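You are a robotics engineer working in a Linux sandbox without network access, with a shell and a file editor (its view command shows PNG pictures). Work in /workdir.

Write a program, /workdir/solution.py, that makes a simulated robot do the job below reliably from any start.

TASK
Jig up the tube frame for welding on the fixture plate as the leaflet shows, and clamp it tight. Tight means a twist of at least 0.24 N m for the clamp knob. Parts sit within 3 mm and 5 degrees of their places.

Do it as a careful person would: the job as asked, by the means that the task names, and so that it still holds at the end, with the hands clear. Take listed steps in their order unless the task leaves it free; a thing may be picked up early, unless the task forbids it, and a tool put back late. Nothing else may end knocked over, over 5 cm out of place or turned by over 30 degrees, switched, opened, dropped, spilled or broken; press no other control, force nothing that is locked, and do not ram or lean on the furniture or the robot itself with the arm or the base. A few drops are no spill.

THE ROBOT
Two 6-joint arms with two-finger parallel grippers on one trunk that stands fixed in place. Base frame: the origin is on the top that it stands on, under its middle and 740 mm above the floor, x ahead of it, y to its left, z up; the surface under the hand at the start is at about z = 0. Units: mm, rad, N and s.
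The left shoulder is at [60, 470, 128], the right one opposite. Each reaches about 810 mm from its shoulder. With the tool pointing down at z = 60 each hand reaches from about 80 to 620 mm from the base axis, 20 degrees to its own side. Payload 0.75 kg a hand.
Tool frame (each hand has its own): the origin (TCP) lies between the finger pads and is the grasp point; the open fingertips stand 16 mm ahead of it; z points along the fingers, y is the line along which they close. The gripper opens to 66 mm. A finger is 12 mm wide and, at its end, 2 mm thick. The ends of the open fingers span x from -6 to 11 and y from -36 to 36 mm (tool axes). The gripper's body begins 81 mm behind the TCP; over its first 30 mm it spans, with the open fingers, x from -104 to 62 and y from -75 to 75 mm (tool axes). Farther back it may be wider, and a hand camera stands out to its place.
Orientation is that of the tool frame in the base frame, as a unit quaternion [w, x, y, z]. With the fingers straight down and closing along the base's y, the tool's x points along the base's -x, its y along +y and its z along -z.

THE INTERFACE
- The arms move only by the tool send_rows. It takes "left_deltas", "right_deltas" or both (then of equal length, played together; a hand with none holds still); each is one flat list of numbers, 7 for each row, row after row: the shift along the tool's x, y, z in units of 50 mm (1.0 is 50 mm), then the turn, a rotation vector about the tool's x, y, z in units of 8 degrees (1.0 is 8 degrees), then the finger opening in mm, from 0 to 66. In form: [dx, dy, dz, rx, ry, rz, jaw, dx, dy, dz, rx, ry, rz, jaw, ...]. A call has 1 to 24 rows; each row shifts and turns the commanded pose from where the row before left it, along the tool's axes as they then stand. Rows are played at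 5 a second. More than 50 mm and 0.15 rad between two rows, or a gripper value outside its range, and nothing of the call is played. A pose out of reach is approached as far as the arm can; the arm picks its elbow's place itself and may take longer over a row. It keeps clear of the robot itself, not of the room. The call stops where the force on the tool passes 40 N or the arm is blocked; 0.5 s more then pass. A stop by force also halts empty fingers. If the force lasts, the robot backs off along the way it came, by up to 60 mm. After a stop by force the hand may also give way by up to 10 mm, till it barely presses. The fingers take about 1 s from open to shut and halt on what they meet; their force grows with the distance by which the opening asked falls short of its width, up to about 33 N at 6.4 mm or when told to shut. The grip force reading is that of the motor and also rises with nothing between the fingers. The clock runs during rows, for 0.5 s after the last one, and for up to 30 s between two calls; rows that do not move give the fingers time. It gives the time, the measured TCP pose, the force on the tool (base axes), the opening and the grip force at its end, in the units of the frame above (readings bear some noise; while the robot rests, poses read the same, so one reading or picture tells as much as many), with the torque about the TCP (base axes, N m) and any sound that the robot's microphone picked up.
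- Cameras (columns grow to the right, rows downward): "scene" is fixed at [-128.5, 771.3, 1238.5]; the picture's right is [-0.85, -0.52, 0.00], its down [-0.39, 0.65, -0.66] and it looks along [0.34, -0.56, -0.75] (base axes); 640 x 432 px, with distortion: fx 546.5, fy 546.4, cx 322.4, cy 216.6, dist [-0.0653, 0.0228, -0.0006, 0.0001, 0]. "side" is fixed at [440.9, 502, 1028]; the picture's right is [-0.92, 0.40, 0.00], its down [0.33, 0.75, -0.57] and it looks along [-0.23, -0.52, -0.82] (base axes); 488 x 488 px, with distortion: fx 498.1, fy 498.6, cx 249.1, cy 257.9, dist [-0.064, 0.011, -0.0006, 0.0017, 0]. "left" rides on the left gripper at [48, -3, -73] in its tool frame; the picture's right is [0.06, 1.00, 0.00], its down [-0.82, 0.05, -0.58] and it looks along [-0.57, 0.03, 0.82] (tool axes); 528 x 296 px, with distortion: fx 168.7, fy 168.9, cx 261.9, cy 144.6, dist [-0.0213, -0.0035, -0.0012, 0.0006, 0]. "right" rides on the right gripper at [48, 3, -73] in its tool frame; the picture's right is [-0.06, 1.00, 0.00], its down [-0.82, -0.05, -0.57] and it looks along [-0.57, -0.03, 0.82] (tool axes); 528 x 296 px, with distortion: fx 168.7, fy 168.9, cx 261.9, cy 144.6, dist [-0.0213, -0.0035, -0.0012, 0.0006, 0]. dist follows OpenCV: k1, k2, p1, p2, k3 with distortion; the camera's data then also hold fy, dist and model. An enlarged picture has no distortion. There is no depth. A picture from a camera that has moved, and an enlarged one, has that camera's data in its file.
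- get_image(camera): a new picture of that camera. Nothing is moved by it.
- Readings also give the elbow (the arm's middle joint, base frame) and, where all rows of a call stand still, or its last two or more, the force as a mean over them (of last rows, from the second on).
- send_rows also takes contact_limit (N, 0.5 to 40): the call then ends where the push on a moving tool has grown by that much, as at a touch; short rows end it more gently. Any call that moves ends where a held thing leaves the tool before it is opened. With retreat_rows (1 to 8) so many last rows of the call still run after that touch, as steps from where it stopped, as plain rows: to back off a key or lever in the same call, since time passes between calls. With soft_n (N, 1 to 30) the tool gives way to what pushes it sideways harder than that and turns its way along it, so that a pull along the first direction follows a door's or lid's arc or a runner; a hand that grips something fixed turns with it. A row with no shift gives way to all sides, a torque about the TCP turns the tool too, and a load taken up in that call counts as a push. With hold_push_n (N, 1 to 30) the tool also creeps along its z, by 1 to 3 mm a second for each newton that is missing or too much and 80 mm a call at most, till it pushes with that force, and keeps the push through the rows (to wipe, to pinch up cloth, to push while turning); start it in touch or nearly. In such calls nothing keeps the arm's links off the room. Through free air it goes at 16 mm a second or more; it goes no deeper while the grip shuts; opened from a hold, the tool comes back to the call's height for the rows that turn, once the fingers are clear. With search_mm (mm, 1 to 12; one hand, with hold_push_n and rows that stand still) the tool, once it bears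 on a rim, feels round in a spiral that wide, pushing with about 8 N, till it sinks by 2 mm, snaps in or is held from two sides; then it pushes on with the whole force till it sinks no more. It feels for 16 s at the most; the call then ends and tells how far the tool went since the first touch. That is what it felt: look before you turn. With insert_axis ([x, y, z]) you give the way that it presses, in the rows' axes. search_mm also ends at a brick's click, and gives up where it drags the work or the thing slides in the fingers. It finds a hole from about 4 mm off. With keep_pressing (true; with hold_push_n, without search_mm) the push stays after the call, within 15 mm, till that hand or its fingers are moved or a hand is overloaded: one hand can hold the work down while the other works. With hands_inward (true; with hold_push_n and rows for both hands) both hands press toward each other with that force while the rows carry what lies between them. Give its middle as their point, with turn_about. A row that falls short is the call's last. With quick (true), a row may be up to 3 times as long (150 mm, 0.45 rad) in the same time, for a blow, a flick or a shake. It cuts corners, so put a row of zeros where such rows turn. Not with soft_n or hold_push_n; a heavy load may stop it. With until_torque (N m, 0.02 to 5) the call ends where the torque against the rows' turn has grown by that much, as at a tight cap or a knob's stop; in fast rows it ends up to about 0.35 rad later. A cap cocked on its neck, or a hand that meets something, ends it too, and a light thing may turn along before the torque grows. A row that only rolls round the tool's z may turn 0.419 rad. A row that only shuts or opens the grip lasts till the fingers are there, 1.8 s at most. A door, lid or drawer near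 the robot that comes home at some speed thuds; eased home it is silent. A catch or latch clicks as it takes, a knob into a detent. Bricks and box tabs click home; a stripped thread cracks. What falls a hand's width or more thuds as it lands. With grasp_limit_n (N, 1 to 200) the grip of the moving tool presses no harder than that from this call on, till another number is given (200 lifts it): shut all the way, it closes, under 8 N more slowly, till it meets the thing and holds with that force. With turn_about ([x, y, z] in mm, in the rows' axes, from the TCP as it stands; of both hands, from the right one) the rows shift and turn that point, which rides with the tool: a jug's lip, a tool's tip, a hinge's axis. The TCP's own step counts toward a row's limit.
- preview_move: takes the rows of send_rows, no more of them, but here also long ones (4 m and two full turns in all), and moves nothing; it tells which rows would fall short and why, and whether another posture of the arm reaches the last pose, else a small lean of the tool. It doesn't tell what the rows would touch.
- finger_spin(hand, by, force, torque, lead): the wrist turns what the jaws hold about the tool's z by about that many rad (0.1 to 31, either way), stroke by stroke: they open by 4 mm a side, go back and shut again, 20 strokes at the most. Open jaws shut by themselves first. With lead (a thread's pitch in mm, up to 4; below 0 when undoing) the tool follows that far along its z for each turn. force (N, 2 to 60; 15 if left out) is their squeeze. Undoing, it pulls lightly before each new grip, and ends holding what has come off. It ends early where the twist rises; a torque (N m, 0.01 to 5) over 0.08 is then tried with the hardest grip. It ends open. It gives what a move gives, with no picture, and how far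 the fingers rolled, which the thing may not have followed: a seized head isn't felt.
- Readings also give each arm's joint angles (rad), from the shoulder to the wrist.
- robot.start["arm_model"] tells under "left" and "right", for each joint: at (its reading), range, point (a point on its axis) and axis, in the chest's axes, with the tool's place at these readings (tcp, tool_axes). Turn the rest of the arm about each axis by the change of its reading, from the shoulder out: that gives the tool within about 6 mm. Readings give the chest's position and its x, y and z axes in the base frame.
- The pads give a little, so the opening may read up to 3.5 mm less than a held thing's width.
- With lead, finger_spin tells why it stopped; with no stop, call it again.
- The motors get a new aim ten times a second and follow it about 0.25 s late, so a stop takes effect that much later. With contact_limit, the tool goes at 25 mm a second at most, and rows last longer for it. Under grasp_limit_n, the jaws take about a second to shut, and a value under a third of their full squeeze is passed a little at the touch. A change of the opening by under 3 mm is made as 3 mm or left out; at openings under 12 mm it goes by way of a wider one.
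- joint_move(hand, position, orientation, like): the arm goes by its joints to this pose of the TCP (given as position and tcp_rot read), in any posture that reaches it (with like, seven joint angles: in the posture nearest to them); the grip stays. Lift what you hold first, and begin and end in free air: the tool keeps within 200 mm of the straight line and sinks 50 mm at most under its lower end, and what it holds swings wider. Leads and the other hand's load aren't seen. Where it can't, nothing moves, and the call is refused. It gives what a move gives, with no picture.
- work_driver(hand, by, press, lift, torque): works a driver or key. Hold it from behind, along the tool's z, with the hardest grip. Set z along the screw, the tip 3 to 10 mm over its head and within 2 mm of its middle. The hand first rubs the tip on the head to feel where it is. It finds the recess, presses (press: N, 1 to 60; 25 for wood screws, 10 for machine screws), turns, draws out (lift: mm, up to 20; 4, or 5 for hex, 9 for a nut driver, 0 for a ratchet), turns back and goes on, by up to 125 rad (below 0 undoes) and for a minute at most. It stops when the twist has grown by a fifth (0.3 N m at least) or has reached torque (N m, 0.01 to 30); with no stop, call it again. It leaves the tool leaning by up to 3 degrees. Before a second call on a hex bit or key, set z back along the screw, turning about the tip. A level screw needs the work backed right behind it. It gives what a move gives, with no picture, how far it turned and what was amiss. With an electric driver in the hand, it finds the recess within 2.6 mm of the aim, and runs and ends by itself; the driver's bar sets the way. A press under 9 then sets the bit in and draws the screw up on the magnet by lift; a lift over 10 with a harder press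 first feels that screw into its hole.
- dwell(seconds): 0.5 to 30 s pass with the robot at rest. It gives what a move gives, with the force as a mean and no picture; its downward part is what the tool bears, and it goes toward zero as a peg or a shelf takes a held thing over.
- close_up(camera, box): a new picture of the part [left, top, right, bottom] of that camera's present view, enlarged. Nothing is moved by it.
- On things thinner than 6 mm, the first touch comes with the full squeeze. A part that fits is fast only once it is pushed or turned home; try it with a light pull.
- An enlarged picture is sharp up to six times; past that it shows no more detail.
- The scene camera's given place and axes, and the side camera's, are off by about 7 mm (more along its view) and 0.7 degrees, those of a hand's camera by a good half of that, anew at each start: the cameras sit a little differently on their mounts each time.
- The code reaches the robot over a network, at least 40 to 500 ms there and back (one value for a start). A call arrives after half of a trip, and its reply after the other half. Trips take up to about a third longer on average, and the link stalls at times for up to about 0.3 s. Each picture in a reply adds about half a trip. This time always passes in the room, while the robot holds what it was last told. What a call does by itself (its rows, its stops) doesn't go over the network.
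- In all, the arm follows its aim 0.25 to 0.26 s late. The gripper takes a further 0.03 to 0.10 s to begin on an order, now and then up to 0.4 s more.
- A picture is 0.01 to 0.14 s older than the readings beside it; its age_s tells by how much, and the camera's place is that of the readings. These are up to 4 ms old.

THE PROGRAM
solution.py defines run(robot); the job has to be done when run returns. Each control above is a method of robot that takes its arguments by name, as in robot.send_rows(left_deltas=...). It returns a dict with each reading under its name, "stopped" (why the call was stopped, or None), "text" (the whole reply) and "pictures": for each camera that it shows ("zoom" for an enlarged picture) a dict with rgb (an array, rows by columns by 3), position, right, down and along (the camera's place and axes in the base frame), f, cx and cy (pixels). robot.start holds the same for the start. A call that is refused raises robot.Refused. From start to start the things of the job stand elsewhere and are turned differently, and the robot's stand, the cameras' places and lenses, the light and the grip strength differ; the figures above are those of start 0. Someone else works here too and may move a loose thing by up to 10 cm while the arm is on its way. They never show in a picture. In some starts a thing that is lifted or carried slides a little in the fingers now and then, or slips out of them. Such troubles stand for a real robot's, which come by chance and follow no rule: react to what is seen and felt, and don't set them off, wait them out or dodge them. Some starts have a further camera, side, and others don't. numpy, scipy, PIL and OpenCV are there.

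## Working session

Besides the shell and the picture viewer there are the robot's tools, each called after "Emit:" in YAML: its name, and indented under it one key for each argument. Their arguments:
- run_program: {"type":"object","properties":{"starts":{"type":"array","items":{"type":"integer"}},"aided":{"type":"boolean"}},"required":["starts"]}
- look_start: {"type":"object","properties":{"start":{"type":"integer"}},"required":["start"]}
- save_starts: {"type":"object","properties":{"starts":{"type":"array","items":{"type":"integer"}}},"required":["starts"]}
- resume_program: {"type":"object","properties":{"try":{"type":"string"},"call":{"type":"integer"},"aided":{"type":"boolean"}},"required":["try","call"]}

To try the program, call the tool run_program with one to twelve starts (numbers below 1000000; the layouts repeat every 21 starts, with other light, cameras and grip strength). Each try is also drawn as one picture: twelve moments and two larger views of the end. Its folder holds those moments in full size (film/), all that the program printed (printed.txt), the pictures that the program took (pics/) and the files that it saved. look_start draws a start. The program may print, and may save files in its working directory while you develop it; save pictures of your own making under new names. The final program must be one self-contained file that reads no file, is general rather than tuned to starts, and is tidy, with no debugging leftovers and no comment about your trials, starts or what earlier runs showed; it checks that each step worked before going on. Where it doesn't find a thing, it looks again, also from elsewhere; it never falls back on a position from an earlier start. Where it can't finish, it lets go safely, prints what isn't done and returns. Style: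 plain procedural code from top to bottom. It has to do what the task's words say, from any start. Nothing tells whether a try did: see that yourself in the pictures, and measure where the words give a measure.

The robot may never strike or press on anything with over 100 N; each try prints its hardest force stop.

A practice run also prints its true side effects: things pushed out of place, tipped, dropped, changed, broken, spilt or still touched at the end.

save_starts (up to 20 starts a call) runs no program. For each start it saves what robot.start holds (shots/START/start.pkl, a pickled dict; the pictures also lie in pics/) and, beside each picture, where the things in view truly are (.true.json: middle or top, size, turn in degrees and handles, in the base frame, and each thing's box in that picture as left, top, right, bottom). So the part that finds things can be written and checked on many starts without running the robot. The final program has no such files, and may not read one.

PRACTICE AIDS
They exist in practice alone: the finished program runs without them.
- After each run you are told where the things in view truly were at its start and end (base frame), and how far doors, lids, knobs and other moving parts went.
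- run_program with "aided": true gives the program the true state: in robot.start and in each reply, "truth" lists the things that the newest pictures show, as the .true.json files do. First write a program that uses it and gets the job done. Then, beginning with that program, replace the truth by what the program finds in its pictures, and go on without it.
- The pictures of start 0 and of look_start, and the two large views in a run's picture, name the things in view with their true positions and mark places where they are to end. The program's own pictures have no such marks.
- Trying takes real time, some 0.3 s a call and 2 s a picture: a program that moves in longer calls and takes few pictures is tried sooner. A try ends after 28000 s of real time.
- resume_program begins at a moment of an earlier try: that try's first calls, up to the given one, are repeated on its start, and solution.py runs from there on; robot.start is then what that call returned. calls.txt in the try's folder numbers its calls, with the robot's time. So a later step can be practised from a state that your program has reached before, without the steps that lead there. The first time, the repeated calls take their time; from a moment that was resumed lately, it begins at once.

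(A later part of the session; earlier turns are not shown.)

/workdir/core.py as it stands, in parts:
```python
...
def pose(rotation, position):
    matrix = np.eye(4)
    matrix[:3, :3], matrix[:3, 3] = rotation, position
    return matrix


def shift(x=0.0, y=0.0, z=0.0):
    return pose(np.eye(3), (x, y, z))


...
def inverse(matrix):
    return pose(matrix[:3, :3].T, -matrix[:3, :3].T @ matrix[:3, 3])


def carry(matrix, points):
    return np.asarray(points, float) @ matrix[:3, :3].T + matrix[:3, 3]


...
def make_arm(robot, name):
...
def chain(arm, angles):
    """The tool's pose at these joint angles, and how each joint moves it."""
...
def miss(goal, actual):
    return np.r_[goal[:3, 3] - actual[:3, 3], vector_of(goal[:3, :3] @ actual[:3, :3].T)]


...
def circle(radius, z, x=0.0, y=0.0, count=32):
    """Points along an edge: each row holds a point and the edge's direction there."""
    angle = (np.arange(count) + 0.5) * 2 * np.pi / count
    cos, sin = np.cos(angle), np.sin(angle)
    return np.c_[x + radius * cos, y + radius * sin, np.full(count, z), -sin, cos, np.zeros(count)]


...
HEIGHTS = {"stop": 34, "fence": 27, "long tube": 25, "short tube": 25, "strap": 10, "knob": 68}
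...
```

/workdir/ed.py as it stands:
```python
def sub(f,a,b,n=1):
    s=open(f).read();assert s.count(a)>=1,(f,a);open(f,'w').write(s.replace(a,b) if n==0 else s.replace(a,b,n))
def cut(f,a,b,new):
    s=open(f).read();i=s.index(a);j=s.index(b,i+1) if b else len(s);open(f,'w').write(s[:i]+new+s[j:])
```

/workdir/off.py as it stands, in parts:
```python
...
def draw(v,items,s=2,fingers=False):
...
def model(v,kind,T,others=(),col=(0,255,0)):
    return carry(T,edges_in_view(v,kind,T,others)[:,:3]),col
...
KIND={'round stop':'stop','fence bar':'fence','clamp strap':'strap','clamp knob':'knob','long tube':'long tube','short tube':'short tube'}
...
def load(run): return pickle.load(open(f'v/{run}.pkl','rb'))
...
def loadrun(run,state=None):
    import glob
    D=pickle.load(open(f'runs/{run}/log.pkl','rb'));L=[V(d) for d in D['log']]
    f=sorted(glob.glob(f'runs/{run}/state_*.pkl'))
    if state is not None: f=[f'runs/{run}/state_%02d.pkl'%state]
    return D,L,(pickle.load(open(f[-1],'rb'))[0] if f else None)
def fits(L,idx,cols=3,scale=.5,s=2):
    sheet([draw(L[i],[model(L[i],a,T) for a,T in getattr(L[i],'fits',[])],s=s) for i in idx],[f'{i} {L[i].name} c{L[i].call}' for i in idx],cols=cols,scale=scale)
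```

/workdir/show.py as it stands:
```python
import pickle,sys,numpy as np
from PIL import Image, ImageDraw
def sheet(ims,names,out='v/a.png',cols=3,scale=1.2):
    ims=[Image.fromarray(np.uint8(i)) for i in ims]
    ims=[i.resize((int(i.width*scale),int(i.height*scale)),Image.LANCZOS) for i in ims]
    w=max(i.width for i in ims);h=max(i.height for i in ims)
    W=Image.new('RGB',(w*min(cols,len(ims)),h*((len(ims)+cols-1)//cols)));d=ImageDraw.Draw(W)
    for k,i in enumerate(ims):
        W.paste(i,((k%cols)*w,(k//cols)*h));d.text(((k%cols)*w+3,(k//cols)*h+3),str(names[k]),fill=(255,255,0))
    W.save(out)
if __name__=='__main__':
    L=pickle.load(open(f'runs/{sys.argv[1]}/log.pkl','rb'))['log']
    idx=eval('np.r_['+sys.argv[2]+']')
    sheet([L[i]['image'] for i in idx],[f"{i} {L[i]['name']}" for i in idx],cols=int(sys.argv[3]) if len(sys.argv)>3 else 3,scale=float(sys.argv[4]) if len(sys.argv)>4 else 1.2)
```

```bash
cd /workdir && cat >> off.py <<'E'
def track(L,name,near,tol=15):
    last=None
    for i,v in enumerate(L):
        for t in getattr(v,'truth',None) or []:
            if t['name']==name and np.hypot(t['centre'][0]-near[0],t['centre'][1]-near[1])<tol:
                c=(t['centre'],t['yaw'],t['tilt'])
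                if c!=last: print('#%d c%d'%(i,v.call),v.name,*c)
                last=c
E
cat > an23.py <<'E'
from off import *
import collections
R=collections.defaultdict(list)
for run in sys.argv[1:]:
    D,L,job=loadrun(run,0);prev=None
    for i,v in enumerate(L):
        if hasattr(v,'grip'):
            kind,g0,lifted=v.grip;T=[T for k,T in v.fits if k==kind][0]
            c=carry(T,[0,0,-HEIGHTS[kind]/2])
            ts=[t for t in v.truth if KIND.get(t['name'])==kind]
            if not ts: continue
            t=min(ts,key=lambda t:np.linalg.norm(c-t['centre']))
            if np.linalg.norm(c-t['centre'])>30: continue
            e=v.tool[:3,:3].T@(np.array(t['centre'])-c);tilt=np.degrees(np.arccos(min(1,T[2,2])))
            inh=carry(inverse(v.tool),t['centre'])
            R[kind,lifted].append(np.r_[e,t['tilt']-tilt])
            if lifted and (np.abs(inh-prev).max()>2.4 or abs(t['tilt']-pt)>2): print(run[-6:],i,v.call,kind,'true move',(inh-prev).round(1),'tilt',t['tilt'],'est %.1f'%tilt,'err',e.round(1))
            prev=inh;pt=t['tilt']
for k,v in sorted(R.items()): v=np.array(v);print(k,len(v),v.mean(0),v.std(0))
E
python3 an23.py 020_start{1,2,3,4,5,7}; python3 - <<'E'
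from off import *
D,L,job=loadrun('020_start3',0);track(L,'short tube',(300,-298))
E
```

```text
start1 37 73 stop true move [-1.9 -3.2 -0.2] tilt 0 est 0.2 err [ 4.  -3.5  0.3]
start1 45 98 stop true move [-1.4 -3.  -0.8] tilt 0 est 0.2 err [ 5.1 -2.8 -0.1]
start1 57 136 stop true move [-3.1 -2.9 -1.3] tilt 0 est 0.5 err [ 3.8 -2.1 -0.7]
start1 63 154 fence true move [-4.2 -0.4 -0.2] tilt 1 est 0.3 err [-4.4 -5.3 -0.5]
start1 75 196 long tube true move [11.3  0.3  2.5] tilt 5 est 5.3 err [ 4.4 -3.2  1.5]
start1 81 218 long tube true move [4.1 7.5 0.8] tilt 5 est 5.3 err [-4.1  2.7 -0.1]
start2 25 33 stop true move [0.4 3.9 1.6] tilt 1 est 0.4 err [-6.6 -0.4  0.4]
start2 31 50 stop true move [2.  4.3 1.8] tilt 1 est 0.5 err [-5.4  0.1  0.8]
start2 37 68 stop true move [1.3 3.4 1.2] tilt 1 est 0.8 err [-5.6 -0.7  0.1]
start2 43 85 stop true move [1.6 2.9 1.2] tilt 0 est 0.3 err [-5.9 -1.   0.3]
start2 49 102 stop true move [0.2 3.2 1.5] tilt 0 est 0.6 err [-6.9 -1.7  0.5]
start2 55 119 stop true move [2.6 4.6 2. ] tilt 1 est 0.5 err [-4.9 -1.3  1.3]
start2 61 140 fence true move [3.8 0.2 1.9] tilt 1 est 1.4 err [ 1.   5.2 -0.7]
start2 67 157 fence true move [ 3.3 -0.7  1.3] tilt 0 est 1.1 err [-0.8  5.1 -1.1]
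start2 73 174 long tube true move [ 2.8 -3.6  0.7] tilt 5 est 4.3 err [4.6 0.2 1.2]
start2 79 192 long tube true move [ 0.6 -4.2  0.6] tilt 5 est 4.2 err [1.3 0.1 1. ]
start2 88 226 short tube true move [-3.2  1.4 -0.7] tilt 6 est 5.9 err [-2.5  5.6 -0.6]
start2 97 264 short tube true move [-2.4  0.9 -1.1] tilt 6 est 5.8 err [-0.5  5.8 -1.1]
start2 106 301 short tube true move [-0.1  1.2 -0.3] tilt 6 est 5.6 err [-0.4  5.7  0.5]
start3 25 33 stop true move [ 0.  -2.7 -1.5] tilt 0 est 0.5 err [ 7.  -2.4 -0.6]
start3 31 50 stop true move [-1.2 -3.1 -1.9] tilt 0 est 0.7 err [ 5.7 -2.6 -0.8]
start3 37 67 stop true move [-1.7 -3.5 -1.2] tilt 0 est 0.3 err [ 5.4 -2.5 -0.1]
start3 43 84 stop true move [-0.2 -3.5 -2. ] tilt 0 est 0.3 err [ 6.9 -2.4 -1.2]
start3 49 106 stop true move [-0.5 -3.2 -1.4] tilt 1 est 0.3 err [ 7.  -1.  -0.8]
start3 55 126 stop true move [-2.7 -3.  -1.9] tilt 0 est 0.2 err [ 4.9 -1.4 -1. ]
start3 61 143 fence true move [-3.7 -0.9 -0.1] tilt 0 est 0.3 err [-3.2 -6.  -0.3]
start3 67 163 fence true move [-3.   0.2  0.1] tilt 1 est 0.3 err [-1.5 -5.8 -0.3]
start3 75 190 long tube true move [9.8 2.1 2. ] tilt 4 est 3.9 err [ 4.3 -2.5  3.6]
start3 90 244 long tube true move [1.6 5.8 2.7] tilt 5 est 4.9 err [-6.6  2.7  0. ]
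start3 92 251 long tube true move [-0.2  0.1 -1.5] tilt 0 est 0.5 err [-6.8  2.4 -0.6]
start3 101 291 short tube true move [ 1.8 -0.5  2.2] tilt 6 est 6.5 err [-1.9 -5.1  1.2]
start3 110 326 short tube true move [ 2.5 -1.4  2. ] tilt 6 est 7.1 err [-2.  -5.8  0.6]
start3 112 333 short tube true move [0.  0.6 0.9] tilt 11 est 10.3 err [-2.7 -5.5  0.8]
start3 133 411 short tube true move [ 0.4 -0.4  0.8] tilt 6 est 6.7 err [-3.4 -5.5 -0.5]
start3 143 433 strap true move [-7.7 -0.8  2.1] tilt 0 est 0.1 err [-2.6 -6.1 -0.2]
start3 149 452 strap true move [-8.6 -2.8 -1.1] tilt 1 est 0.4 err [-1.7 -5.4 -0.4]
start3 167 534 knob true move [-1.4  3.1  0.4] tilt 1 est 0.2 err [-6.   2.   3.4]
start4 73 171 long tube true move [ 7.7 -5.4 -0.1] tilt 4 est 4.1 err [-0.9 -6.  -1. ]
start4 79 190 long tube true move [ 7.3 -5.7  0.7] tilt 5 est 4.5 err [-2.  -6.6  0. ]
start4 88 226 short tube true move [0.1 0.  0. ] tilt 7 est 6.4 err [-8.4  1.1  0.1]
start4 97 262 short tube true move [ 0.5 -0.6 -0.2] tilt 6 est 6.1 err [-8.7  0.7 -0.1]
start4 106 298 short tube true move [ 0.4 -0.3  0.3] tilt 6 est 6.2 err [-7.8  0.7  0. ]
start4 114 319 strap true move [-5.7 -7.8 -1.9] tilt 0 est 0.3 err [-6.8  0.5 -2.8]
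start4 120 333 strap true move [-5.8  6.3 -0.2] tilt 0 est 0.3 err [-6.2  0.9 -0.5]
start5 25 33 stop true move [0.4 3.  0.9] tilt 1 est 0.8 err [-5.8  5.   0.7]
start5 31 53 stop true move [ 3.5  4.4 -0.5] tilt 0 est 0.4 err [-2.9  5.4 -0.5]
start5 37 75 stop true move [ 1.4  3.5 -0.3] tilt 0 est 0.0 err [-4.   4.4 -0.3]
start5 43 96 stop true move [0.7 2.9 0.5] tilt 0 est 0.1 err [-5.3  3.6  0.4]
start5 51 121 stop true move [-0.9  2.8  0.6] tilt 0 est 0.3 err [-6.   3.2 -0.8]
start5 57 139 stop true move [3.2 2.1 0.4] tilt 0 est 0.4 err [-2.9  2.9 -1.3]
start5 63 157 fence true move [ 4.7 -0.4  0.9] tilt 1 est 0.7 err [ 5.1  4.5 -0. ]
start5 69 178 fence true move [3.3 1.5 0.3] tilt 0 est 0.5 err [ 3.   5.2 -0.8]
start5 75 199 long tube true move [-13.5   0.5   0.2] tilt 4 est 4.0 err [-7.7  4.8 -0.2]
start5 83 226 long tube true move [-12.   -1.2   0.7] tilt 4 est 4.4 err [-6.3  3.5  0.4]
start5 94 274 short tube true move [-2.9  0.3  3.7] tilt 10 est 7.6 err [3.2 4.  3. ]
start5 105 317 short tube true move [-3.2 -0.5  1.9] tilt 6 est 6.6 err [3.6 4.2 1.2]
start5 114 353 short tube true move [-1.8 -0.4  1.2] tilt 6 est 6.7 err [5.1 4.1 0.6]
start5 120 373 strap true move [12.5 -0.7 -0.4] tilt 0 est 0.3 err [ 5.5  4.2 -0.3]
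start5 128 390 strap true move [11.2 -1.4 -4.5] tilt 1 est 0.5 err [ 3.1  5.2 -1.8]
start5 146 467 knob true move [ 1.8 -3.2 -0. ] tilt 1 est 0.3 err [ 3.6 -2.9 -2. ]
start7 31 49 stop true move [-1.5 -2.4  0.7] tilt 0 est 0.3 err [ 0.6 -2.   0.3]
start7 37 67 stop true move [-1.3 -2.5 -0.5] tilt 1 est 0.5 err [ 1.3 -1.7 -0.5]
start7 61 136 fence true move [-2.8  0.1  1.1] tilt 1 est 0.3 err [-2.2 -1.5  0.3]
start7 73 177 long tube true move [5.8 2.3 0.1] tilt 4 est 0.5 err [ 4.1 -0.5  0.3]
start7 79 198 long tube true move [-0.   3.5 -0.1] tilt 5 est 4.7 err [-3.4  1.3  0.2]
start7 90 240 short tube true move [ 2.5 -0.3  0.3] tilt 6 est 6.1 err [-0.6 -1.2 -0.3]
start7 99 276 short tube true move [ 2.  -0.1  0.6] tilt 6 est 6.7 err [-1.3 -1.3  0.8]
start7 115 323 short tube true move [ 0.1 -0.3  0.4] tilt 6 est 6.0 err [-2.8 -1.4  0.3]
start7 121 342 strap true move [ 2.6 -4.4  1.3] tilt 0 est 0.2 err [-1.8 -1.6 -0.5]
start7 127 357 strap true move [-3.8 -2.1  0.4] tilt 1 est 0.4 err [-0.1 -1.4 -0. ]
start7 145 436 knob true move [-0.2  2.5  0.9] tilt 1 est 0.4 err [-2.1  1.2  2. ]
('fence', False) 12 [-1.28 -0.42 -0.7  -0.19] [2.84 4.07 0.34 0.12]
('fence', True) 13 [-1.6  -0.63 -0.54  0.03] [3.31 4.44 0.63 0.57]
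('knob', False) 4 [-0.75  0.61  0.39  0.46] [2.38 2.98 1.86 0.43]
('knob', True) 4 [-0.98  1.64  0.72  0.47] [3.52 3.23 2.12 0.4 ]
('long tube', False) 13 [-3.25 -0.58 -0.36 -0.38] [5.03 3.71 0.32 0.23]
('long tube', True) 18 [-1.4   0.13  0.6   0.19] [4.88 3.38 1.24 0.97]
('short tube', False) 33 [-1.99  0.53 -0.45 -0.23] [5.43 4.12 0.59 0.14]
('short tube', True) 27 [-1.81 -0.07  0.72  0.23] [3.21 4.75 0.98 0.8 ]
('stop', False) 36 [ 0.52 -1.31 -0.07 -0.08] [5.64 2.9  0.51 0.23]
('stop', True) 38 [ 0.2  -1.55 -0.12 -0.08] [4.53 3.25 0.59 0.42]
('strap', False) 8 [-0.1   0.96 -0.25 -0.19] [4.96 4.59 1.3  0.09]
('strap', True) 8 [-1.33 -0.47 -0.81  0.07] [3.93 3.78 0.91 0.4 ]
#100 c291 short tube [299.0, -298.0, 88.0] 0.0 6
#101 c291 short tube [299.0, -298.0, 87.0] 0.0 6
#102 c301 short tube [300.0, -296.0, 45.0] 0.0 0
```

```bash
cd /workdir && cat >> off.py <<'E'
def to_mine(job): return job.plate.pose@inverse(shift(300,-200,32))
E
python3 - <<'E'
from ed import *
sub('an23.py',"            ts=[t for t in v.truth if KIND.get(t['name'])==kind]","            ts=[dict(t,centre=carry(to_mine(job),t['centre'])) for t in v.truth if KIND.get(t['name'])==kind]")
sub('an23.py',"if lifted and (np.abs(inh-prev).max()>2.4 or abs(t['tilt']-pt)>2):","if lifted and (np.abs(inh-prev).max()>2.8 or np.abs(e).max()>2.8 or abs(t['tilt']-tilt)>2):")
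E
python3 an23.py 020_start{1,2,3,4,5,7} | cut -c1-110; python3 - <<'E'
from off import *
ims=[];lab=[]
for s,i in ((3,102),(3,134),(2,115),(2,89)):
    D,L,job=loadrun(f'020_start{s}',0);v=L[i]
    k,T=v.fits[0]
    ims.append(draw(v,[model(v,k,T)],s=2));lab.append(f'{s} {i}')
sheet(ims,lab,cols=2,scale=.6)
E
```

```text
start2 79 192 long tube true move [-1.3 -0.3  0.2] tilt 5 est 4.2 err [-3.2 -0.5  0.6]
start3 75 190 long tube true move [-0.9 -1.4  1.5] tilt 4 est 3.9 err [-2.3 -0.2  3.1]
start3 77 202 long tube true move [ 0.6 -0.9 -0.6] tilt 3 est 4.4 err [-1.5 -0.8  2.8]
start3 90 244 long tube true move [ 1.1 -0.8  3.2] tilt 5 est 4.9 err [-1.4  0.4  0.4]
start5 94 274 short tube true move [ 0.6 -0.2  3.4] tilt 10 est 7.6 err [ 0.3 -0.5  2.6]
start7 73 177 long tube true move [ 0.7  1.9 -0.1] tilt 4 est 0.5 err [1.6 0.6 0.1]
('fence', False) 12 [-0.16 -0.12 -0.7  -0.19] [0.83 0.45 0.34 0.12]
('fence', True) 13 [-0.02  0.14 -0.53  0.03] [0.45 0.25 0.64 0.57]
('knob', False) 4 [-0.47 -0.09  0.2   0.46] [0.36 0.25 0.28 0.43]
('knob', True) 4 [-0.59  0.33  0.44  0.47] [0.36 0.34 0.36 0.4 ]
('long tube', False) 13 [-0.89  0.09 -0.39 -0.38] [1.   0.77 0.3  0.23]
('long tube', True) 18 [-1.46 -0.06  0.46  0.19] [1.15 0.45 1.03 0.97]
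('short tube', False) 33 [-0.19  0.41 -0.35 -0.23] [1.61 0.72 0.38 0.14]
('short tube', True) 27 [-0.65  0.19  0.71  0.23] [0.86 0.36 0.81 0.8 ]
('stop', False) 36 [-0.01 -0.05  0.01 -0.08] [0.54 0.84 0.42 0.23]
('stop', True) 38 [-0.1  -0.01 -0.05 -0.08] [0.42 0.31 0.56 0.42]
('strap', False) 8 [-0.24  0.21 -0.07 -0.19] [0.77 0.4  0.45 0.09]
('strap', True) 8 [ 0.11  0.1  -0.43  0.07] [0.25 0.37 0.38 0.4 ]
```

View /workdir/v/a.png

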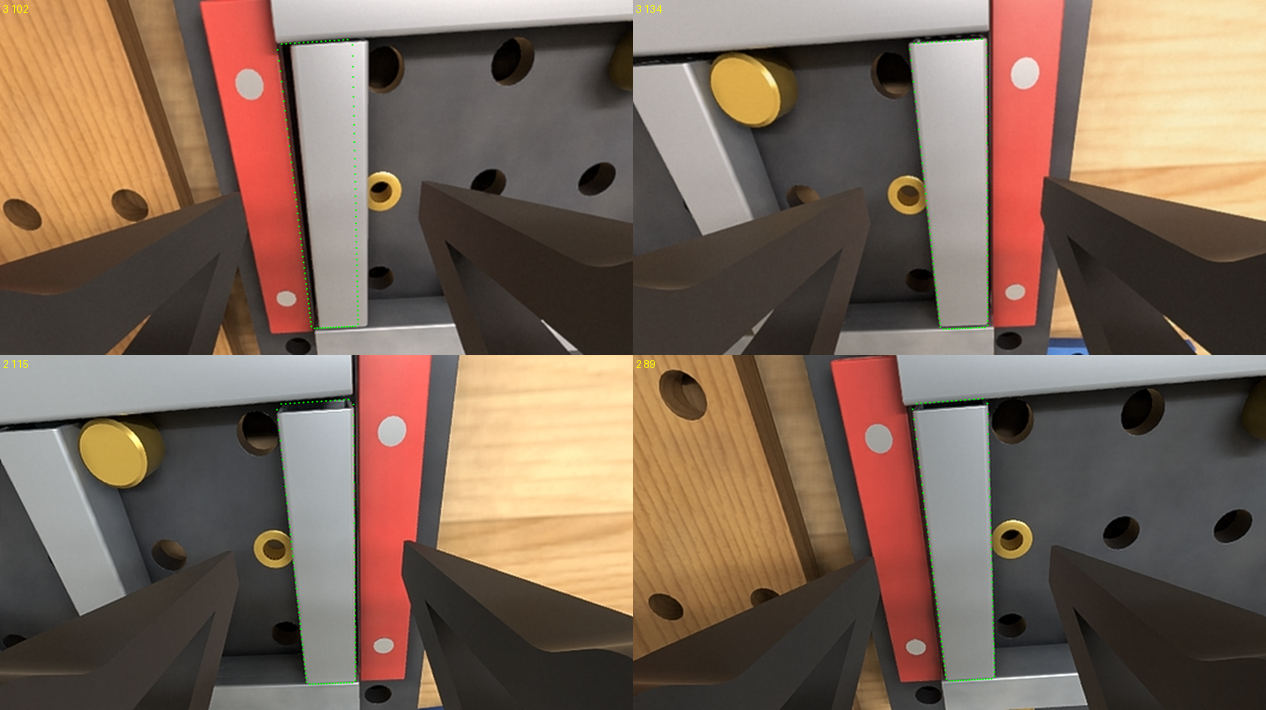

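```bash
cd /workdir && sed -n '/STATE 9 /,/^251 grip\|^251 SLID/p' runs/020_start3/notes.txt | cut -c1-120 | awk 'NR<12 || /grasp|FAIL|exam/' ; echo; sed -n '/^323 /,/^339 bring/p' runs/020_start3/notes.txt | cut -c1-110; python3 - <<'E'
from off import *
D,L,job=loadrun('020_start3',0)
fits(L,[83,84,85,110,112,114],cols=3,scale=.5)
E
```

```text
222 STATE 9 call 304
223 examine long tube sh0.80 n224 #82
228 grasp long tube [0.4 -0.5 3.0] [-0.7 -0.1 -5.5 -0.2 -0.0 0.0] 24.5 pitch 0 yaw -2
228 grip long tube sh0.72 n69 #83 [-0.2 1.0 -0.3 0.0 -0.3 -0.3] / 0.72 0.72
229 TROUBLE right stopped in row 6 (right hand): the force on the tool passed its limit at 40 N (the reading [273.4 23.3
229 FAIL long tube stopped in row 6 (right hand): the force on the tool passed its limit at 40 N (t call 315
236 examine long tube sh0.79 n213 #87
241 grasp long tube [1.7 0.3 -0.2] [-0.7 1.1 -0.4 -0.1 0.2 0.1] 24.5 pitch 0 yaw -14
241 grip long tube sh0.37 n38 #88 [0.0 0.0 -0.0 0.0 0.0 0.1] / 0.37 0.37
244 bring long tube [1.3 -0.3 1.2 1.3 -1.0 0.1] 2.6
244 trim plate sh1.00 n53 #89 [0.3 -0.5 0.1 0.0 -0.0 -0.0]

323 grasp short tube [0.9 0.6 0.9] [-1.1 1.3 -2.4 -0.6 0.0 0.0] 24.2 pitch 0 yaw -0
323 grip short tube sh0.47 n42 #108 [0.6 1.1 0.1 -0.0 0.0 -0.2] / 0.47 0.47
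326 bring short tube [-0.2 -0.9 -0.3 -0.2 -1.2 -1.0] 2.9
326 trim plate sh0.87 n55 #109 [-0.3 0.0 -0.1 -0.0 0.0 -0.0]
326 SLID short tube sh0.91 n81 #110 [-1.7 0.1 0.1 -0.0 0.8 0.3] / 0.76 0.91
327 bring short tube [0.7 -0.9 -0.5 0.7 -0.7 -0.6] -1.4
328 bring short tube [-0.7 0.0 -0.1 -0.7 -0.3 -0.6] 2.7
329 bring short tube [-1.5 2.3 2.7 -1.5 2.1 2.5] -2.3
330 wiggle short tube [-1.5 3.9 1.4 -1.5 4.1 -0.2] 0.0
331 bring short tube [0.9 2.7 4.5 0.9 2.1 4.5] 5.2
332 wiggle short tube [-0.4 -0.8 3.6 -0.4 -0.1 4.4] 0.0
333 bring short tube [-1.0 2.4 0.6 -1.0 2.3 0.9] -3.0
333 trim plate sh0.86 n59 #111 [0.2 -0.1 0.0 -0.0 0.0 -0.0]
333 SLID short tube sh0.79 n71 #112 [-0.0 0.2 -0.8 -0.0 4.4 -0.0] / 0.66 0.79
334 bring short tube [-0.3 0.0 -2.4 -0.3 -0.5 -3.4] -2.7
335 bring short tube [-0.1 0.1 -1.0 -0.1 -0.2 -1.3] 3.4
336 bring short tube [-1.7 0.7 1.3 -1.7 0.5 1.1] -1.5
337 bring short tube [0.7 0.6 4.8 0.7 0.4 5.4] 5.7
338 wiggle short tube [-0.1 -1.8 3.4 -0.1 -1.2 4.5] -2.3
339 bring short tube [-0.2 0.8 1.8 -0.2 0.7 1.5] -3.4
```

View /workdir/v/a.png

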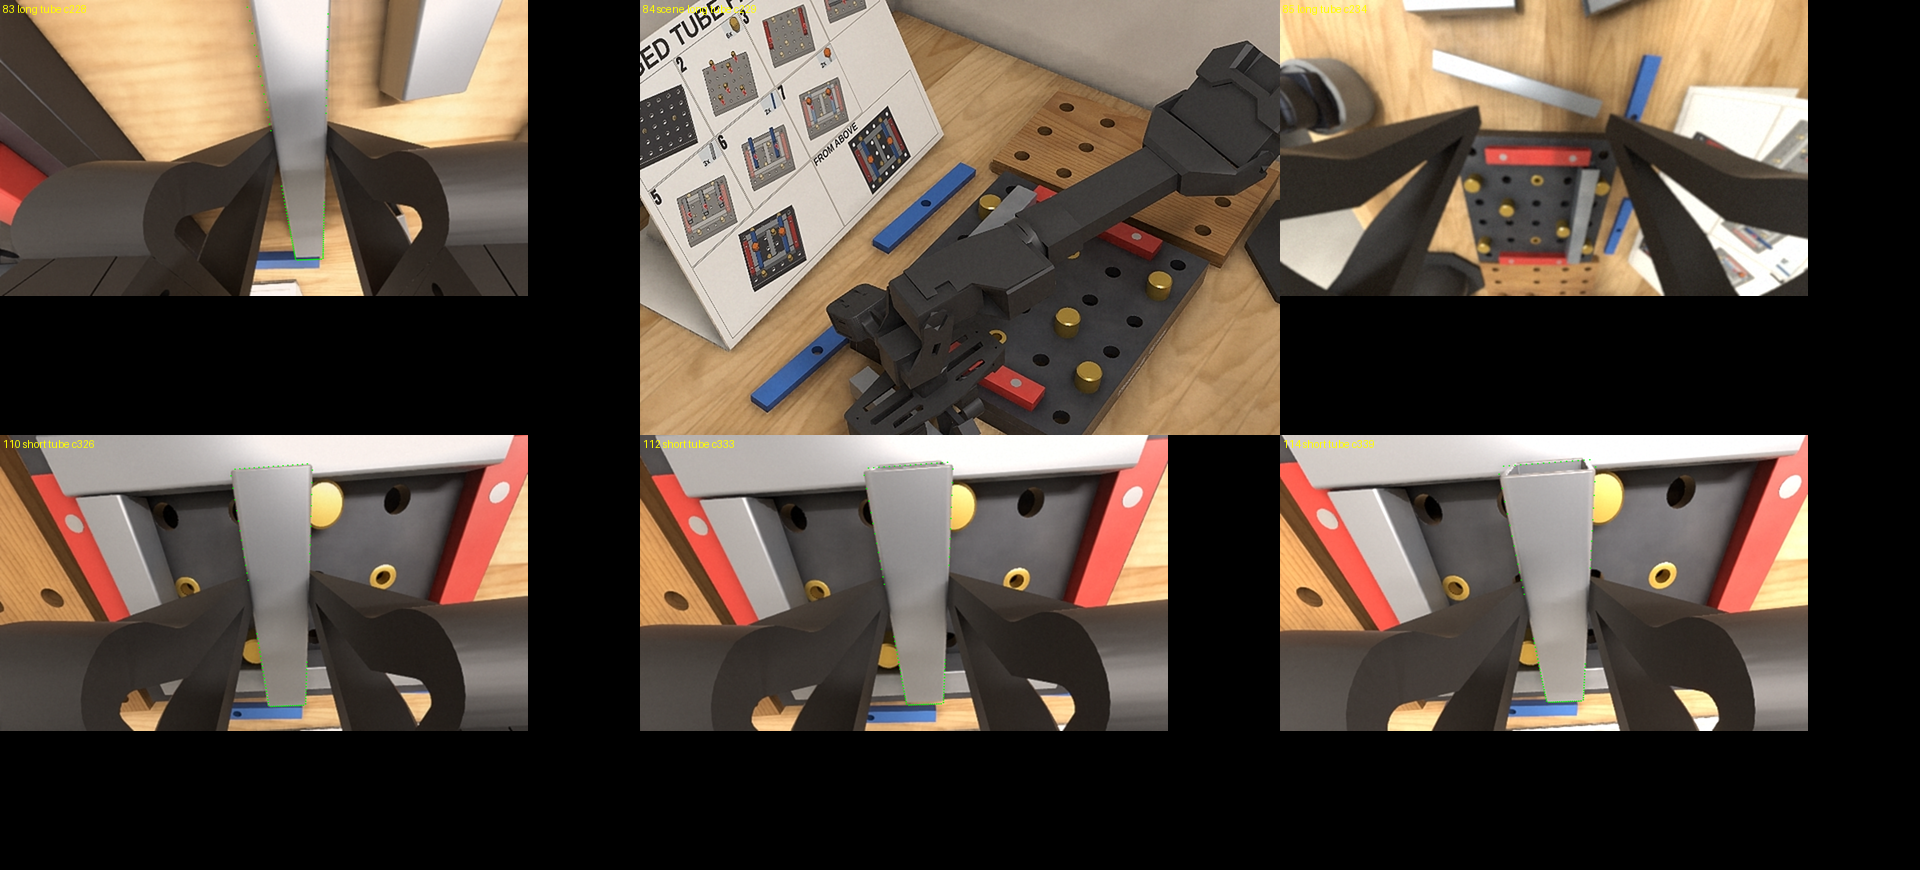

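```bash
cd /workdir && python3 - <<'E'
from off import *
D,L,job=loadrun('020_start3',0)
for i in list(range(222,230))+list(range(325,333)):
    c=D['calls'][i];print(i+1,c['n'],c['aim'][:3,3].round(1),c['true'][:3,3].round(1),c['angles'].round(2),c['r']['right_force'],c['r']['right_moment'])
print(D['calls'][228]['r']['text'][-400:])
track(L,'long tube',(286,58),30)
E
```

```text
223 14 [209.6  69.9 101.9] [208.5  70.  102. ] [ 1.3   0.82  0.72 -0.04  1.6   1.36] [-5.3, -19.2, -4.5] [0.22, -0.02, 0.05]
224 3 [293.3  62.3  55.7] [291.   63.3  57.4] [ 1.16  0.97  0.57 -0.04  1.59  1.21] [-7.0, -18.3, -1.1] [-0.15, 0.01, -0.05]
225 4 [287.7  64.2  60.4] [286.5  63.6  43.6] [ 1.17  0.98  0.62 -0.04  1.56  1.21] [8.0, 18.2, 1.9] [-0.22, 0.05, 0.03]
226 4 [287.5  65.3  57.7] [285.4  64.6  40.5] [ 1.17  0.97  0.63 -0.04  1.54  1.21] [9.1, 18.0, 0.0] [-0.2, 0.06, 0.0]
227 5 [287.7  65.4  38.7] [284.   64.2  22.9] [ 1.17  0.97  0.69 -0.04  1.48  1.22] [7.0, 17.5, 0.2] [-0.21, 0.11, -0.01]
228 1 [287.7  65.4  38.7] [283.7  63.8  20.4] [ 1.17  0.97  0.71 -0.04  1.47  1.22] [8.7, 20.6, -0.3] [-0.23, 0.25, 0.02]
229 3 [290.8  65.3  49. ] [284.2  64.1  28.9] [ 1.17  0.97  0.67 -0.04  1.5   1.22] [-4.0, -7.1, -5.7] [0.17, -0.11, -0.03]
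230 1 [280.4  19.5  21.9] [273.5  23.7  24. ] [ 1.16  0.87  0.89 -0.03  1.5   1.42] [-6.3, -14.8, 0.1] [0.24, -0.11, 0.02]
326 5 [ 287.6 -204.3   98.6] [ 283.1 -196.3  106.6] [0.84 0.11 1.86 0.04 1.25 0.82] [2.0, 1.1, 2.9] [-0.12, 0.2, 0.05]
327 5 [ 286.  -203.2   99.7] [ 281.9 -196.3   96.8] [0.85 0.11 1.9  0.03 1.2  0.82] [5.7, 7.1, -1.4] [-0.18, 0.24, -0.03]
328 6 [ 284.4 -203.4   77.5] [ 280.7 -195.6   85.2] [0.85 0.12 1.92 0.04 1.16 0.82] [1.2, 1.4, 2.7] [-0.16, 0.19, 0.05]
329 5 [ 293.6 -199.5   84.1] [ 285.1 -193.3   88.2] [0.85 0.13 1.9  0.03 1.17 0.82] [-8.4, -6.2, -2.3] [0.17, -0.16, 0.01]
330 14 [ 293.6 -199.5   84.1] [ 285.2 -191.5   86.4] [0.85 0.14 1.89 0.04 1.18 0.81] [-2.9, -0.9, 0.0] [-0.15, 0.23, 0.0]
331 6 [ 286.8 -202.1   78.6] [ 283.1 -193.4   79.8] [ 0.89  0.09  1.98 -0.04  1.05  0.9 ] [5.8, 6.5, 5.2] [-0.08, 0.42, -0.03]
332 14 [ 286.8 -202.1   78.6] [ 281.7 -196.3   79.3] [ 0.9   0.08  1.99 -0.05  1.04  0.89] [2.6, 2.4, 0.0] [-0.2, 0.13, 0.0]
333 5 [ 288.4 -199.1  106.2] [ 280.3 -193.3  108.2] [0.86 0.09 1.88 0.03 1.23 0.83] [-5.5, -6.5, -3.0] [0.12, -0.16, -0.01]
.021, 1.0, -0.011]
right_force: [-4.0, -7.1, -5.7]
right_moment: [0.17, -0.11, -0.03]
right_finger_gap: 24.5
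right_finger_force: 32.4
right_joint angles: [1.173, 0.97, 0.0, 0.674, -0.04, 1.503, 1.218]
right_elbow: [169.0, -211.0, 248.0]
right joints allow a turn about the tool's z of: [1.745, -4.189]
chest position: [-0.0, 0.1, 128.3]
chest axes: [[1.0, 0.0, 0.0], [0.0, 1.0, 0.0], [0.0, 0.0, 1.0]]
#0 c2  [286.0, 58.0, 13.0] -3.0 0
#83 c228 long tube [286.0, 60.0, 13.0] -3.0 0
```

```bash
cd /workdir && cat > an24.py <<'E'
from off import *
import glob
def cmd_angles(arm,aim,q):
    q=q.copy()
    for _ in range(4):
        M,J=chain(arm,q);q+=np.linalg.solve(J,miss(aim,M))
    return q
def data(run,name='right'):
    D=pickle.load(open(f'runs/{run}/log.pkl','rb'));arm=make_arm(SimpleNamespace(start=D['extra']),name)
    C=[c for c in D['calls'] if c['arm']==name];out=[]
    for a,c in zip(C,C[1:]):
        qc=cmd_angles(arm,c['aim'],c['angles']);qa=cmd_angles(arm,a['aim'],a['angles'])
        out.append(dict(e=c['angles']-qc,dq=c['angles']-a['angles'],dc=qc-qa,lever=-chain(arm,c['angles'])[1][2]/300,n=c['n'],q=c['angles'],z=c['true'][2,3],tag=c['tag'],held=c['r'][name+'_finger_force']>10,t=c['r']['time'],same=np.allclose(c['aim'],a['aim']),f=c['r'][name+'_force'],lag=c['lag']))
    return out
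if __name__=='__main__':
    R={r:data(r) for r in ['020_start%d'%s for s in (1,2,3,4,5,7)]}
    pickle.dump(R,open('v/lag.pkl','wb'))
E
python3 an24.py; cat > an25.py <<'E'
from off import *
R=pickle.load(open('v/lag.pkl','rb'))
W,H=420,260;ims=[]
cols=[(255,0,0),(0,160,0),(0,0,255),(200,150,0),(200,0,200),(0,180,180)]
for j in range(6):
    im=np.full((H,W,3),255,np.uint8);cv2.line(im,(0,H//2),(W,H//2),(0,0,0));cv2.line(im,(W//2,0),(W//2,H),(0,0,0))
    for k in range(-3,4): cv2.line(im,(0,H//2+40*k),(8,H//2+40*k),(0,0,0))
    for col,d in zip(cols,R.values()):
        for c in d:
            if c['n']>=4 and c['tag']!='knob':
                x=np.sign(c['dq'][j])*np.log10(1+abs(c['dq'][j])/.001)*60
                cv2.circle(im,(int(W/2+x),int(H/2-c['e'][j]*4000)),1,col,-1)
    ims.append(im)
sheet(ims,list('012345'),cols=3,scale=1)
E
python3 an25.py
```

```text
(no output)
```

View /workdir/v/a.png

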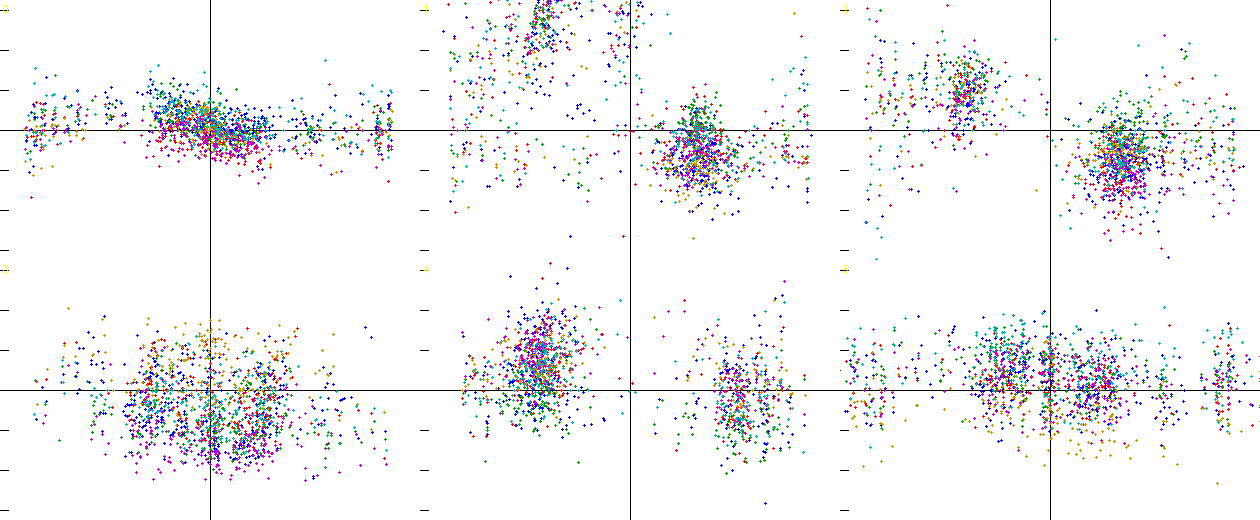

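```bash
cd /workdir && cat > an25.py <<'E'
from off import *
R=pickle.load(open('v/lag.pkl','rb'))
for run,d in R.items():
    D=pickle.load(open(f'runs/{run}/log.pkl','rb'));arm=make_arm(SimpleNamespace(start=D['extra']),'right')
    # up to first stop
    C=[c for c in D['calls'] if c['arm']=='right'][1:]
    stop=next((i for i,c in enumerate(C) if c['r']['stopped']),len(C))
    if run.endswith('3'): stop=min(stop,215)
    rows=[];ys=[];js=[]
    for i,c in enumerate(d[:stop]):
        if c['n']<4 or (abs(c['f'][2])>6) or d[i+1]['n']==4 and False: continue
        M,J=chain(arm,c['q']);p=M[:3,3]-arm.read[:3,3]
        G=np.eye(6);G[:3,3:]=-np.array([[0,-p[2],p[1]],[p[2],0,-p[0]],[-p[1],p[0],0]]);B=np.linalg.solve(J,G)
        for j in range(6):
            if abs(c['dq'][j])>.004 and abs(c['dq'][j])<.25 and np.sign(c['dq'][j])==np.sign(c['dc'][j]):
                r=np.zeros(6+18);r[:6]=B[j];s=np.sign(c['dq'][j]);r[6+j]=s;r[12+j]=c['lever'][j];r[18+j]=s*abs(c['lever'][j])
                rows.append(r);ys.append(c['e'][j]);js.append(j)
    A,y,js=np.array(rows),np.array(ys),np.array(js);w=np.ones(len(y))
    for _ in range(8):
        x=np.linalg.lstsq(np.r_[A*w[:,None],np.diag([1e-4]*3+[.01]*3+[.01]*6+[.3]*12)],np.r_[y*w,np.zeros(24)],rcond=None)[0];r=y-A@x;w=1/np.sqrt(1+(r/.004)**2)
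    print(run[-1],'E',x[:3].round(1),(x[3:6]*1e3).round(),'dir',(x[6:12]*1e3).round(1),'lev',(x[13:17]*1e3).round(),'dl',(x[19:23]*1e3).round(),'res',np.array([1480*np.median(abs(r[js==j])) for j in range(6)]).round(1))
E
python3 an25.py
```

```text
Traceback (most recent call last):
  File "/workdir/an25.py", line 11, in <module>
    if c['n']<4 or (abs(c['f'][2])>6) or d[i+1]['n']==4 and False: continue
                                         ~^^^^^
IndexError: list index out of range
```

```bash
cd /workdir && sed -i "s/ or d\[i+1\]\['n'\]==4 and False//" an25.py && python3 an25.py
```

```text
1 E [ 0.6 -0.   2.7] [  7. -10.  -3.] dir [ -1.6 -14.2 -17.1  -1.9  -5.   -1.3] lev [11. 11.  7.  3.] dl [ 0. 10.  2. -1.] res [3.7 3.3 5.5 2.6 6.8 3.8]
2 E [-1.5  0.1  0.8] [  2. -11.  -1.] dir [ -2.4 -11.   -5.   -1.1  -4.2  -2.8] lev [14.  7. 10. -3.] dl [-3. -2. -9.  5.] res [2.4 3.6 4.7 2.7 4.7 3.8]
3 E [0.7 0.9 5.9] [  2. -16.  -1.] dir [ -1.9 -18.5  -4.3  -0.7  -2.   -0.4] lev [14. 14.  5. -3.] dl [ 1. -4.  2. -5.] res [2.8 3.7 4.  3.2 5.7 5.1]
4 E [-0.1 -1.1  4.1] [10. -4.  1.] dir [ -1.8  -9.1 -11.4  -1.1  -1.4  -3.5] lev [14.  8. 11.  5.] dl [-7.  5. -3.  1.] res [2.7 3.6 3.4 3.3 4.3 5.3]
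5 E [-0.2 -0.3  6. ] [  3. -16.  -1.] dir [-2.4 -3.9 -7.5 -1.4 -1.1 -2.4] lev [15. 11. 19.  3.] dl [-10.  -1.  -4. -16.] res [2.3 3.6 6.2 3.  4.8 3.9]
7 E [-2.4  0.2  2.4] [ 3. -8. -3.] dir [ -2.8  -6.  -10.1  -1.1  -3.7  -2. ] lev [14.  5. 17. 18.] dl [-6.  3. -3. -5.] res [2.9 4.4 5.9 2.1 5.1 3.4]
```

```bash
cd /workdir && cat > an25.py <<'E'
from off import *
R=pickle.load(open('v/lag.pkl','rb'))
rows=[];ys=[];js=[];N=len(R)
for k,(run,d) in enumerate(R.items()):
    D=pickle.load(open(f'runs/{run}/log.pkl','rb'));arm=make_arm(SimpleNamespace(start=D['extra']),'right')
    C=[c for c in D['calls'] if c['arm']=='right'][1:]
    stop=next((i for i,c in enumerate(C) if c['r']['stopped']),len(C))
    if run.endswith('3'): stop=min(stop,215)
    for i,c in enumerate(d[:stop]):
        if c['n']<5 or (abs(c['f'][2])>6): continue
        M,J=chain(arm,c['q']);p=M[:3,3]-arm.read[:3,3]
        G=np.eye(6);G[:3,3:]=-np.array([[0,-p[2],p[1]],[p[2],0,-p[0]],[-p[1],p[0],0]]);B=np.linalg.solve(J,G)
        for j in range(6):
            if abs(c['dq'][j])>.004 and abs(c['dq'][j])<.1 and np.sign(c['dq'][j])==np.sign(c['dc'][j]):
                r=np.zeros(24+6*N);r[24+6*k:30+6*k]=B[j];s=np.sign(c['dq'][j]);r[j]=s;r[6+j]=c['lever'][j];r[12+j]=s*abs(c['lever'][j]);r[18+j]=c['lever'][j]*c['held']*{'stop':.5,'fence':1.5,'long tube':1,'short tube':.55,'strap':1.2,'knob':.2,'':0}[c['tag']]
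                rows.append(r);ys.append(c['e'][j]);js.append(j)
A,y,js=np.array(rows),np.array(ys),np.array(js);w=np.ones(len(y))
for _ in range(8):
    P=np.diag([.01]*6+[.05]*6+[.5]*6+[.05]*6+([1e-3]*3+[.2]*3)*N)
    x=np.linalg.lstsq(np.r_[A*w[:,None],P],np.r_[y*w,np.zeros(len(P))],rcond=None)[0];r=y-A@x;w=1/np.sqrt(1+(r/.004)**2)
print((x[:24].reshape(4,6)*1e3).round(1));print('res',np.array([1480*np.median(abs(r[js==j])) for j in range(6)]).round(1))
print(x[24:].reshape(N,6)*[1,1,1,1e3,1e3,1e3]);print(np.mean([c['lever'] for c in d],0))
E
python3 an25.py
```

```text
[[ -2.4 -11.   -8.4  -1.2  -3.   -2.1]
 [ -0.   12.6   8.3  25.3  -2.7  -0.8]
 [ -0.   -3.3   0.8  -2.9   2.5  -0. ]
 [  0.    1.2   1.7  -5.7   6.9  -0.4]]
res [2.6 3.6 4.8 3.  5.1 4.5]
[[  0.54  -0.13   3.     6.75 -10.46  -3.45]
 [ -1.21   0.53   0.91   2.66 -10.75  -0.79]
 [  0.02   0.42   5.53   0.35 -14.05  -1.97]
 [ -0.27  -1.2    4.24  10.93  -5.89   0.38]
 [  0.03  -0.24   5.43   1.86 -15.4   -0.38]
 [ -1.81   0.69   2.5    3.74  -8.61  -2.16]]
[ 0.    1.24  0.87  0.03 -0.04  0.  ]
```

```bash
cd /workdir && cat > an26.py <<'E'
from off import *
R=pickle.load(open('v/lag.pkl','rb'))
HW=np.array([2.4,15,7.7,1.2,3,2.1])/1e3;SG=np.array([0,12.6,8.3,0,0,0])/1e3
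def test(gc,gd,small=.1,ret=False):
    out=[[] for _ in range(6)]
    for run,d in R.items():
        L=np.array([HW,-HW])
        for c in d:
            if c['n']<5 or abs(c['f'][2])>6: continue
            s=(c['dq']>0).astype(int);ok=(np.abs(c['dq'])>.002)
            r=c['e']-L[s,range(6)]-SG*c['lever']
            if c['held'] and np.abs(c['dq']).max()<small:
                for j in range(6):
                    if ok[j]: out[j].append(r[j])
            r=np.clip(r,-.008,.008)*ok*(np.abs(c['dq'])<.5)
            L[s,range(6)]+=gd*r;L[1-s,range(6)]+=gc*r
    return np.array([1e3*np.sqrt(np.mean(np.clip(o,-.012,.012)**2)) for o in out])
for gc,gd in ((0,.4),(0,.2),(0,.1),(.1,.1),(.2,.2),(.2,.4),(.4,.4),(.4,.6),(.7,.7)): print(gc,gd,test(gc,gd).round(1))
d=R['020_start3']
for c in d[255:275]: print(c['n'],(c['dq']*1e3).round(),(c['dc']*1e3).round(),(c['e']*1e3).round(),c['f'][2])
E
python3 an26.py
```

```text
0 0.4 [3.5 4.4 4.4 4.7 4.7 5.4]
0 0.2 [3.4 4.2 4.6 4.9 4.8 5.7]
0 0.1 [3.4 4.2 4.9 5.5 5.1 6. ]
0.1 0.1 [3.3 4.5 4.7 4.9 5.  5.8]
0.2 0.2 [3.3 4.6 4.4 4.4 4.7 5.6]
0.2 0.4 [3.4 4.6 4.4 4.3 4.6 5.4]
0.4 0.4 [3.4 4.9 4.4 4.2 4.6 5.4]
0.4 0.6 [3.7 4.8 4.5 4.3 4.7 5.4]
0.7 0.7 [3.8 5.2 4.6 4.2 4.9 5.4]
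2 [-11.  59.  24.   3. -84. -17.] [-19.  55.  47.  10. -97. -25.] [  8. -14.  -5. -11.   5.   4.] 3.4
5 [ -1.  18.   6.   0. -24.  -0.] [ -0.   9.  12.   0. -21.  -0.] [  7.  -5. -11. -10.   2.   4.] 3.7
4 [ -4.   0.  12.   7. -14.  -6.] [ -3. -29.  13.   2. -13.  -1.] [  5.  23. -12.  -6.   1.  -0.] 0.7
5 [ -0.  19.  22. -10. -30.   1.] [ -1.  47.  23.  -9. -36.   3.] [  6.  -5. -13.  -7.   7.  -3.] 4.1
1 [-0.  1.  6.  2. -7.  2.] [-0.  0. -0. -0.  0. -0.] [ 6. -4. -7. -5. -0. -1.] 6.1
3 [  1.  -0. -26.   0.  34.  -0.] [  3. -41. -33.  -2.  36.  -2.] [ 4. 36.  0. -3. -3.  1.] -6.0
14 [-600. -750.  780.   78.   36. -633.] [-592. -731.  779.   69.   41. -624.] [-4. 17.  1.  6. -7. -9.] -2.3
5 [  3.  31.  28.  -2. -54.  -6.] [  1.  56.  36.  -7. -60.  -2.] [ -3.  -7.  -7.  10.  -1. -13.] 3.4
5 [  7.  10.  23.  -8. -37.   9.] [  3.  14.  18.  -5. -34.   0.] [  1. -11.  -2.   8.  -4.  -4.] 2.8
6 [  1.  20.  19.   0. -36.  -2.] [ -0.  21.  22.  -0. -42.  -6.] [  3. -12.  -4.   8.   1.  -0.] 4.3
5 [ -6.  12. -13.  -0.  -0. -12.] [ -9.  13. -28.  -1.   2.  -9.] [  6. -13.  11.   9.  -2.  -3.] -2.4
6 [  38.  -42.   86.  -57. -129.   72.] [  50.  -76.  101.  -66. -128.   82.] [ -6.  21.  -4.  18.  -3. -14.] -2.7
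5 [ 10.  11.  16. -10. -26.   9.] [  3.  42.  18.  -0. -30.   3.] [  1. -10.  -7.   9.   2.  -9.] 3.2
6 [  3.  14.   9.  -1. -26.   4.] [ -0.  17.  14.  -0. -32.   0.] [  4. -13. -12.   8.   7.  -5.] 18.7
1 [ 0.  0. -1.  4. -0. -0.] [  3. -19. -16.   6.  11.  -1.] [ 1.  5.  3.  5. -5. -4.] -1.1
1 [ 4. -0. -0.  1. -1.  5.] [ 0.  0.  0. -0. -0.  0.] [ 5.  5.  2.  6. -6.  1.] -0.9
4 [ -1. -39. -29.  -0.  62.  -2.] [  0. -49. -37.  -4.  66.  -1.] [  5.  15.  11.  10. -10.  -1.] -6.6
4 [  22. -105.  -59.   -1.  166.   26.] [  24. -109.  -60.   -0.  171.   29.] [  3.  19.  11.   9. -15.  -3.] -6.9
1 [  2. -26. -56.  -0.  82.   0.] [ -0. -24. -58.   1.  83.  -4.] [  4.  17.  13.   7. -15.   1.] -6.0
5 [-414. -124. -190.   16.  326. -401.] [-412. -117. -199.   11.  325. -397.] [  3.   9.  22.  12. -15.  -2.] -5.3
```

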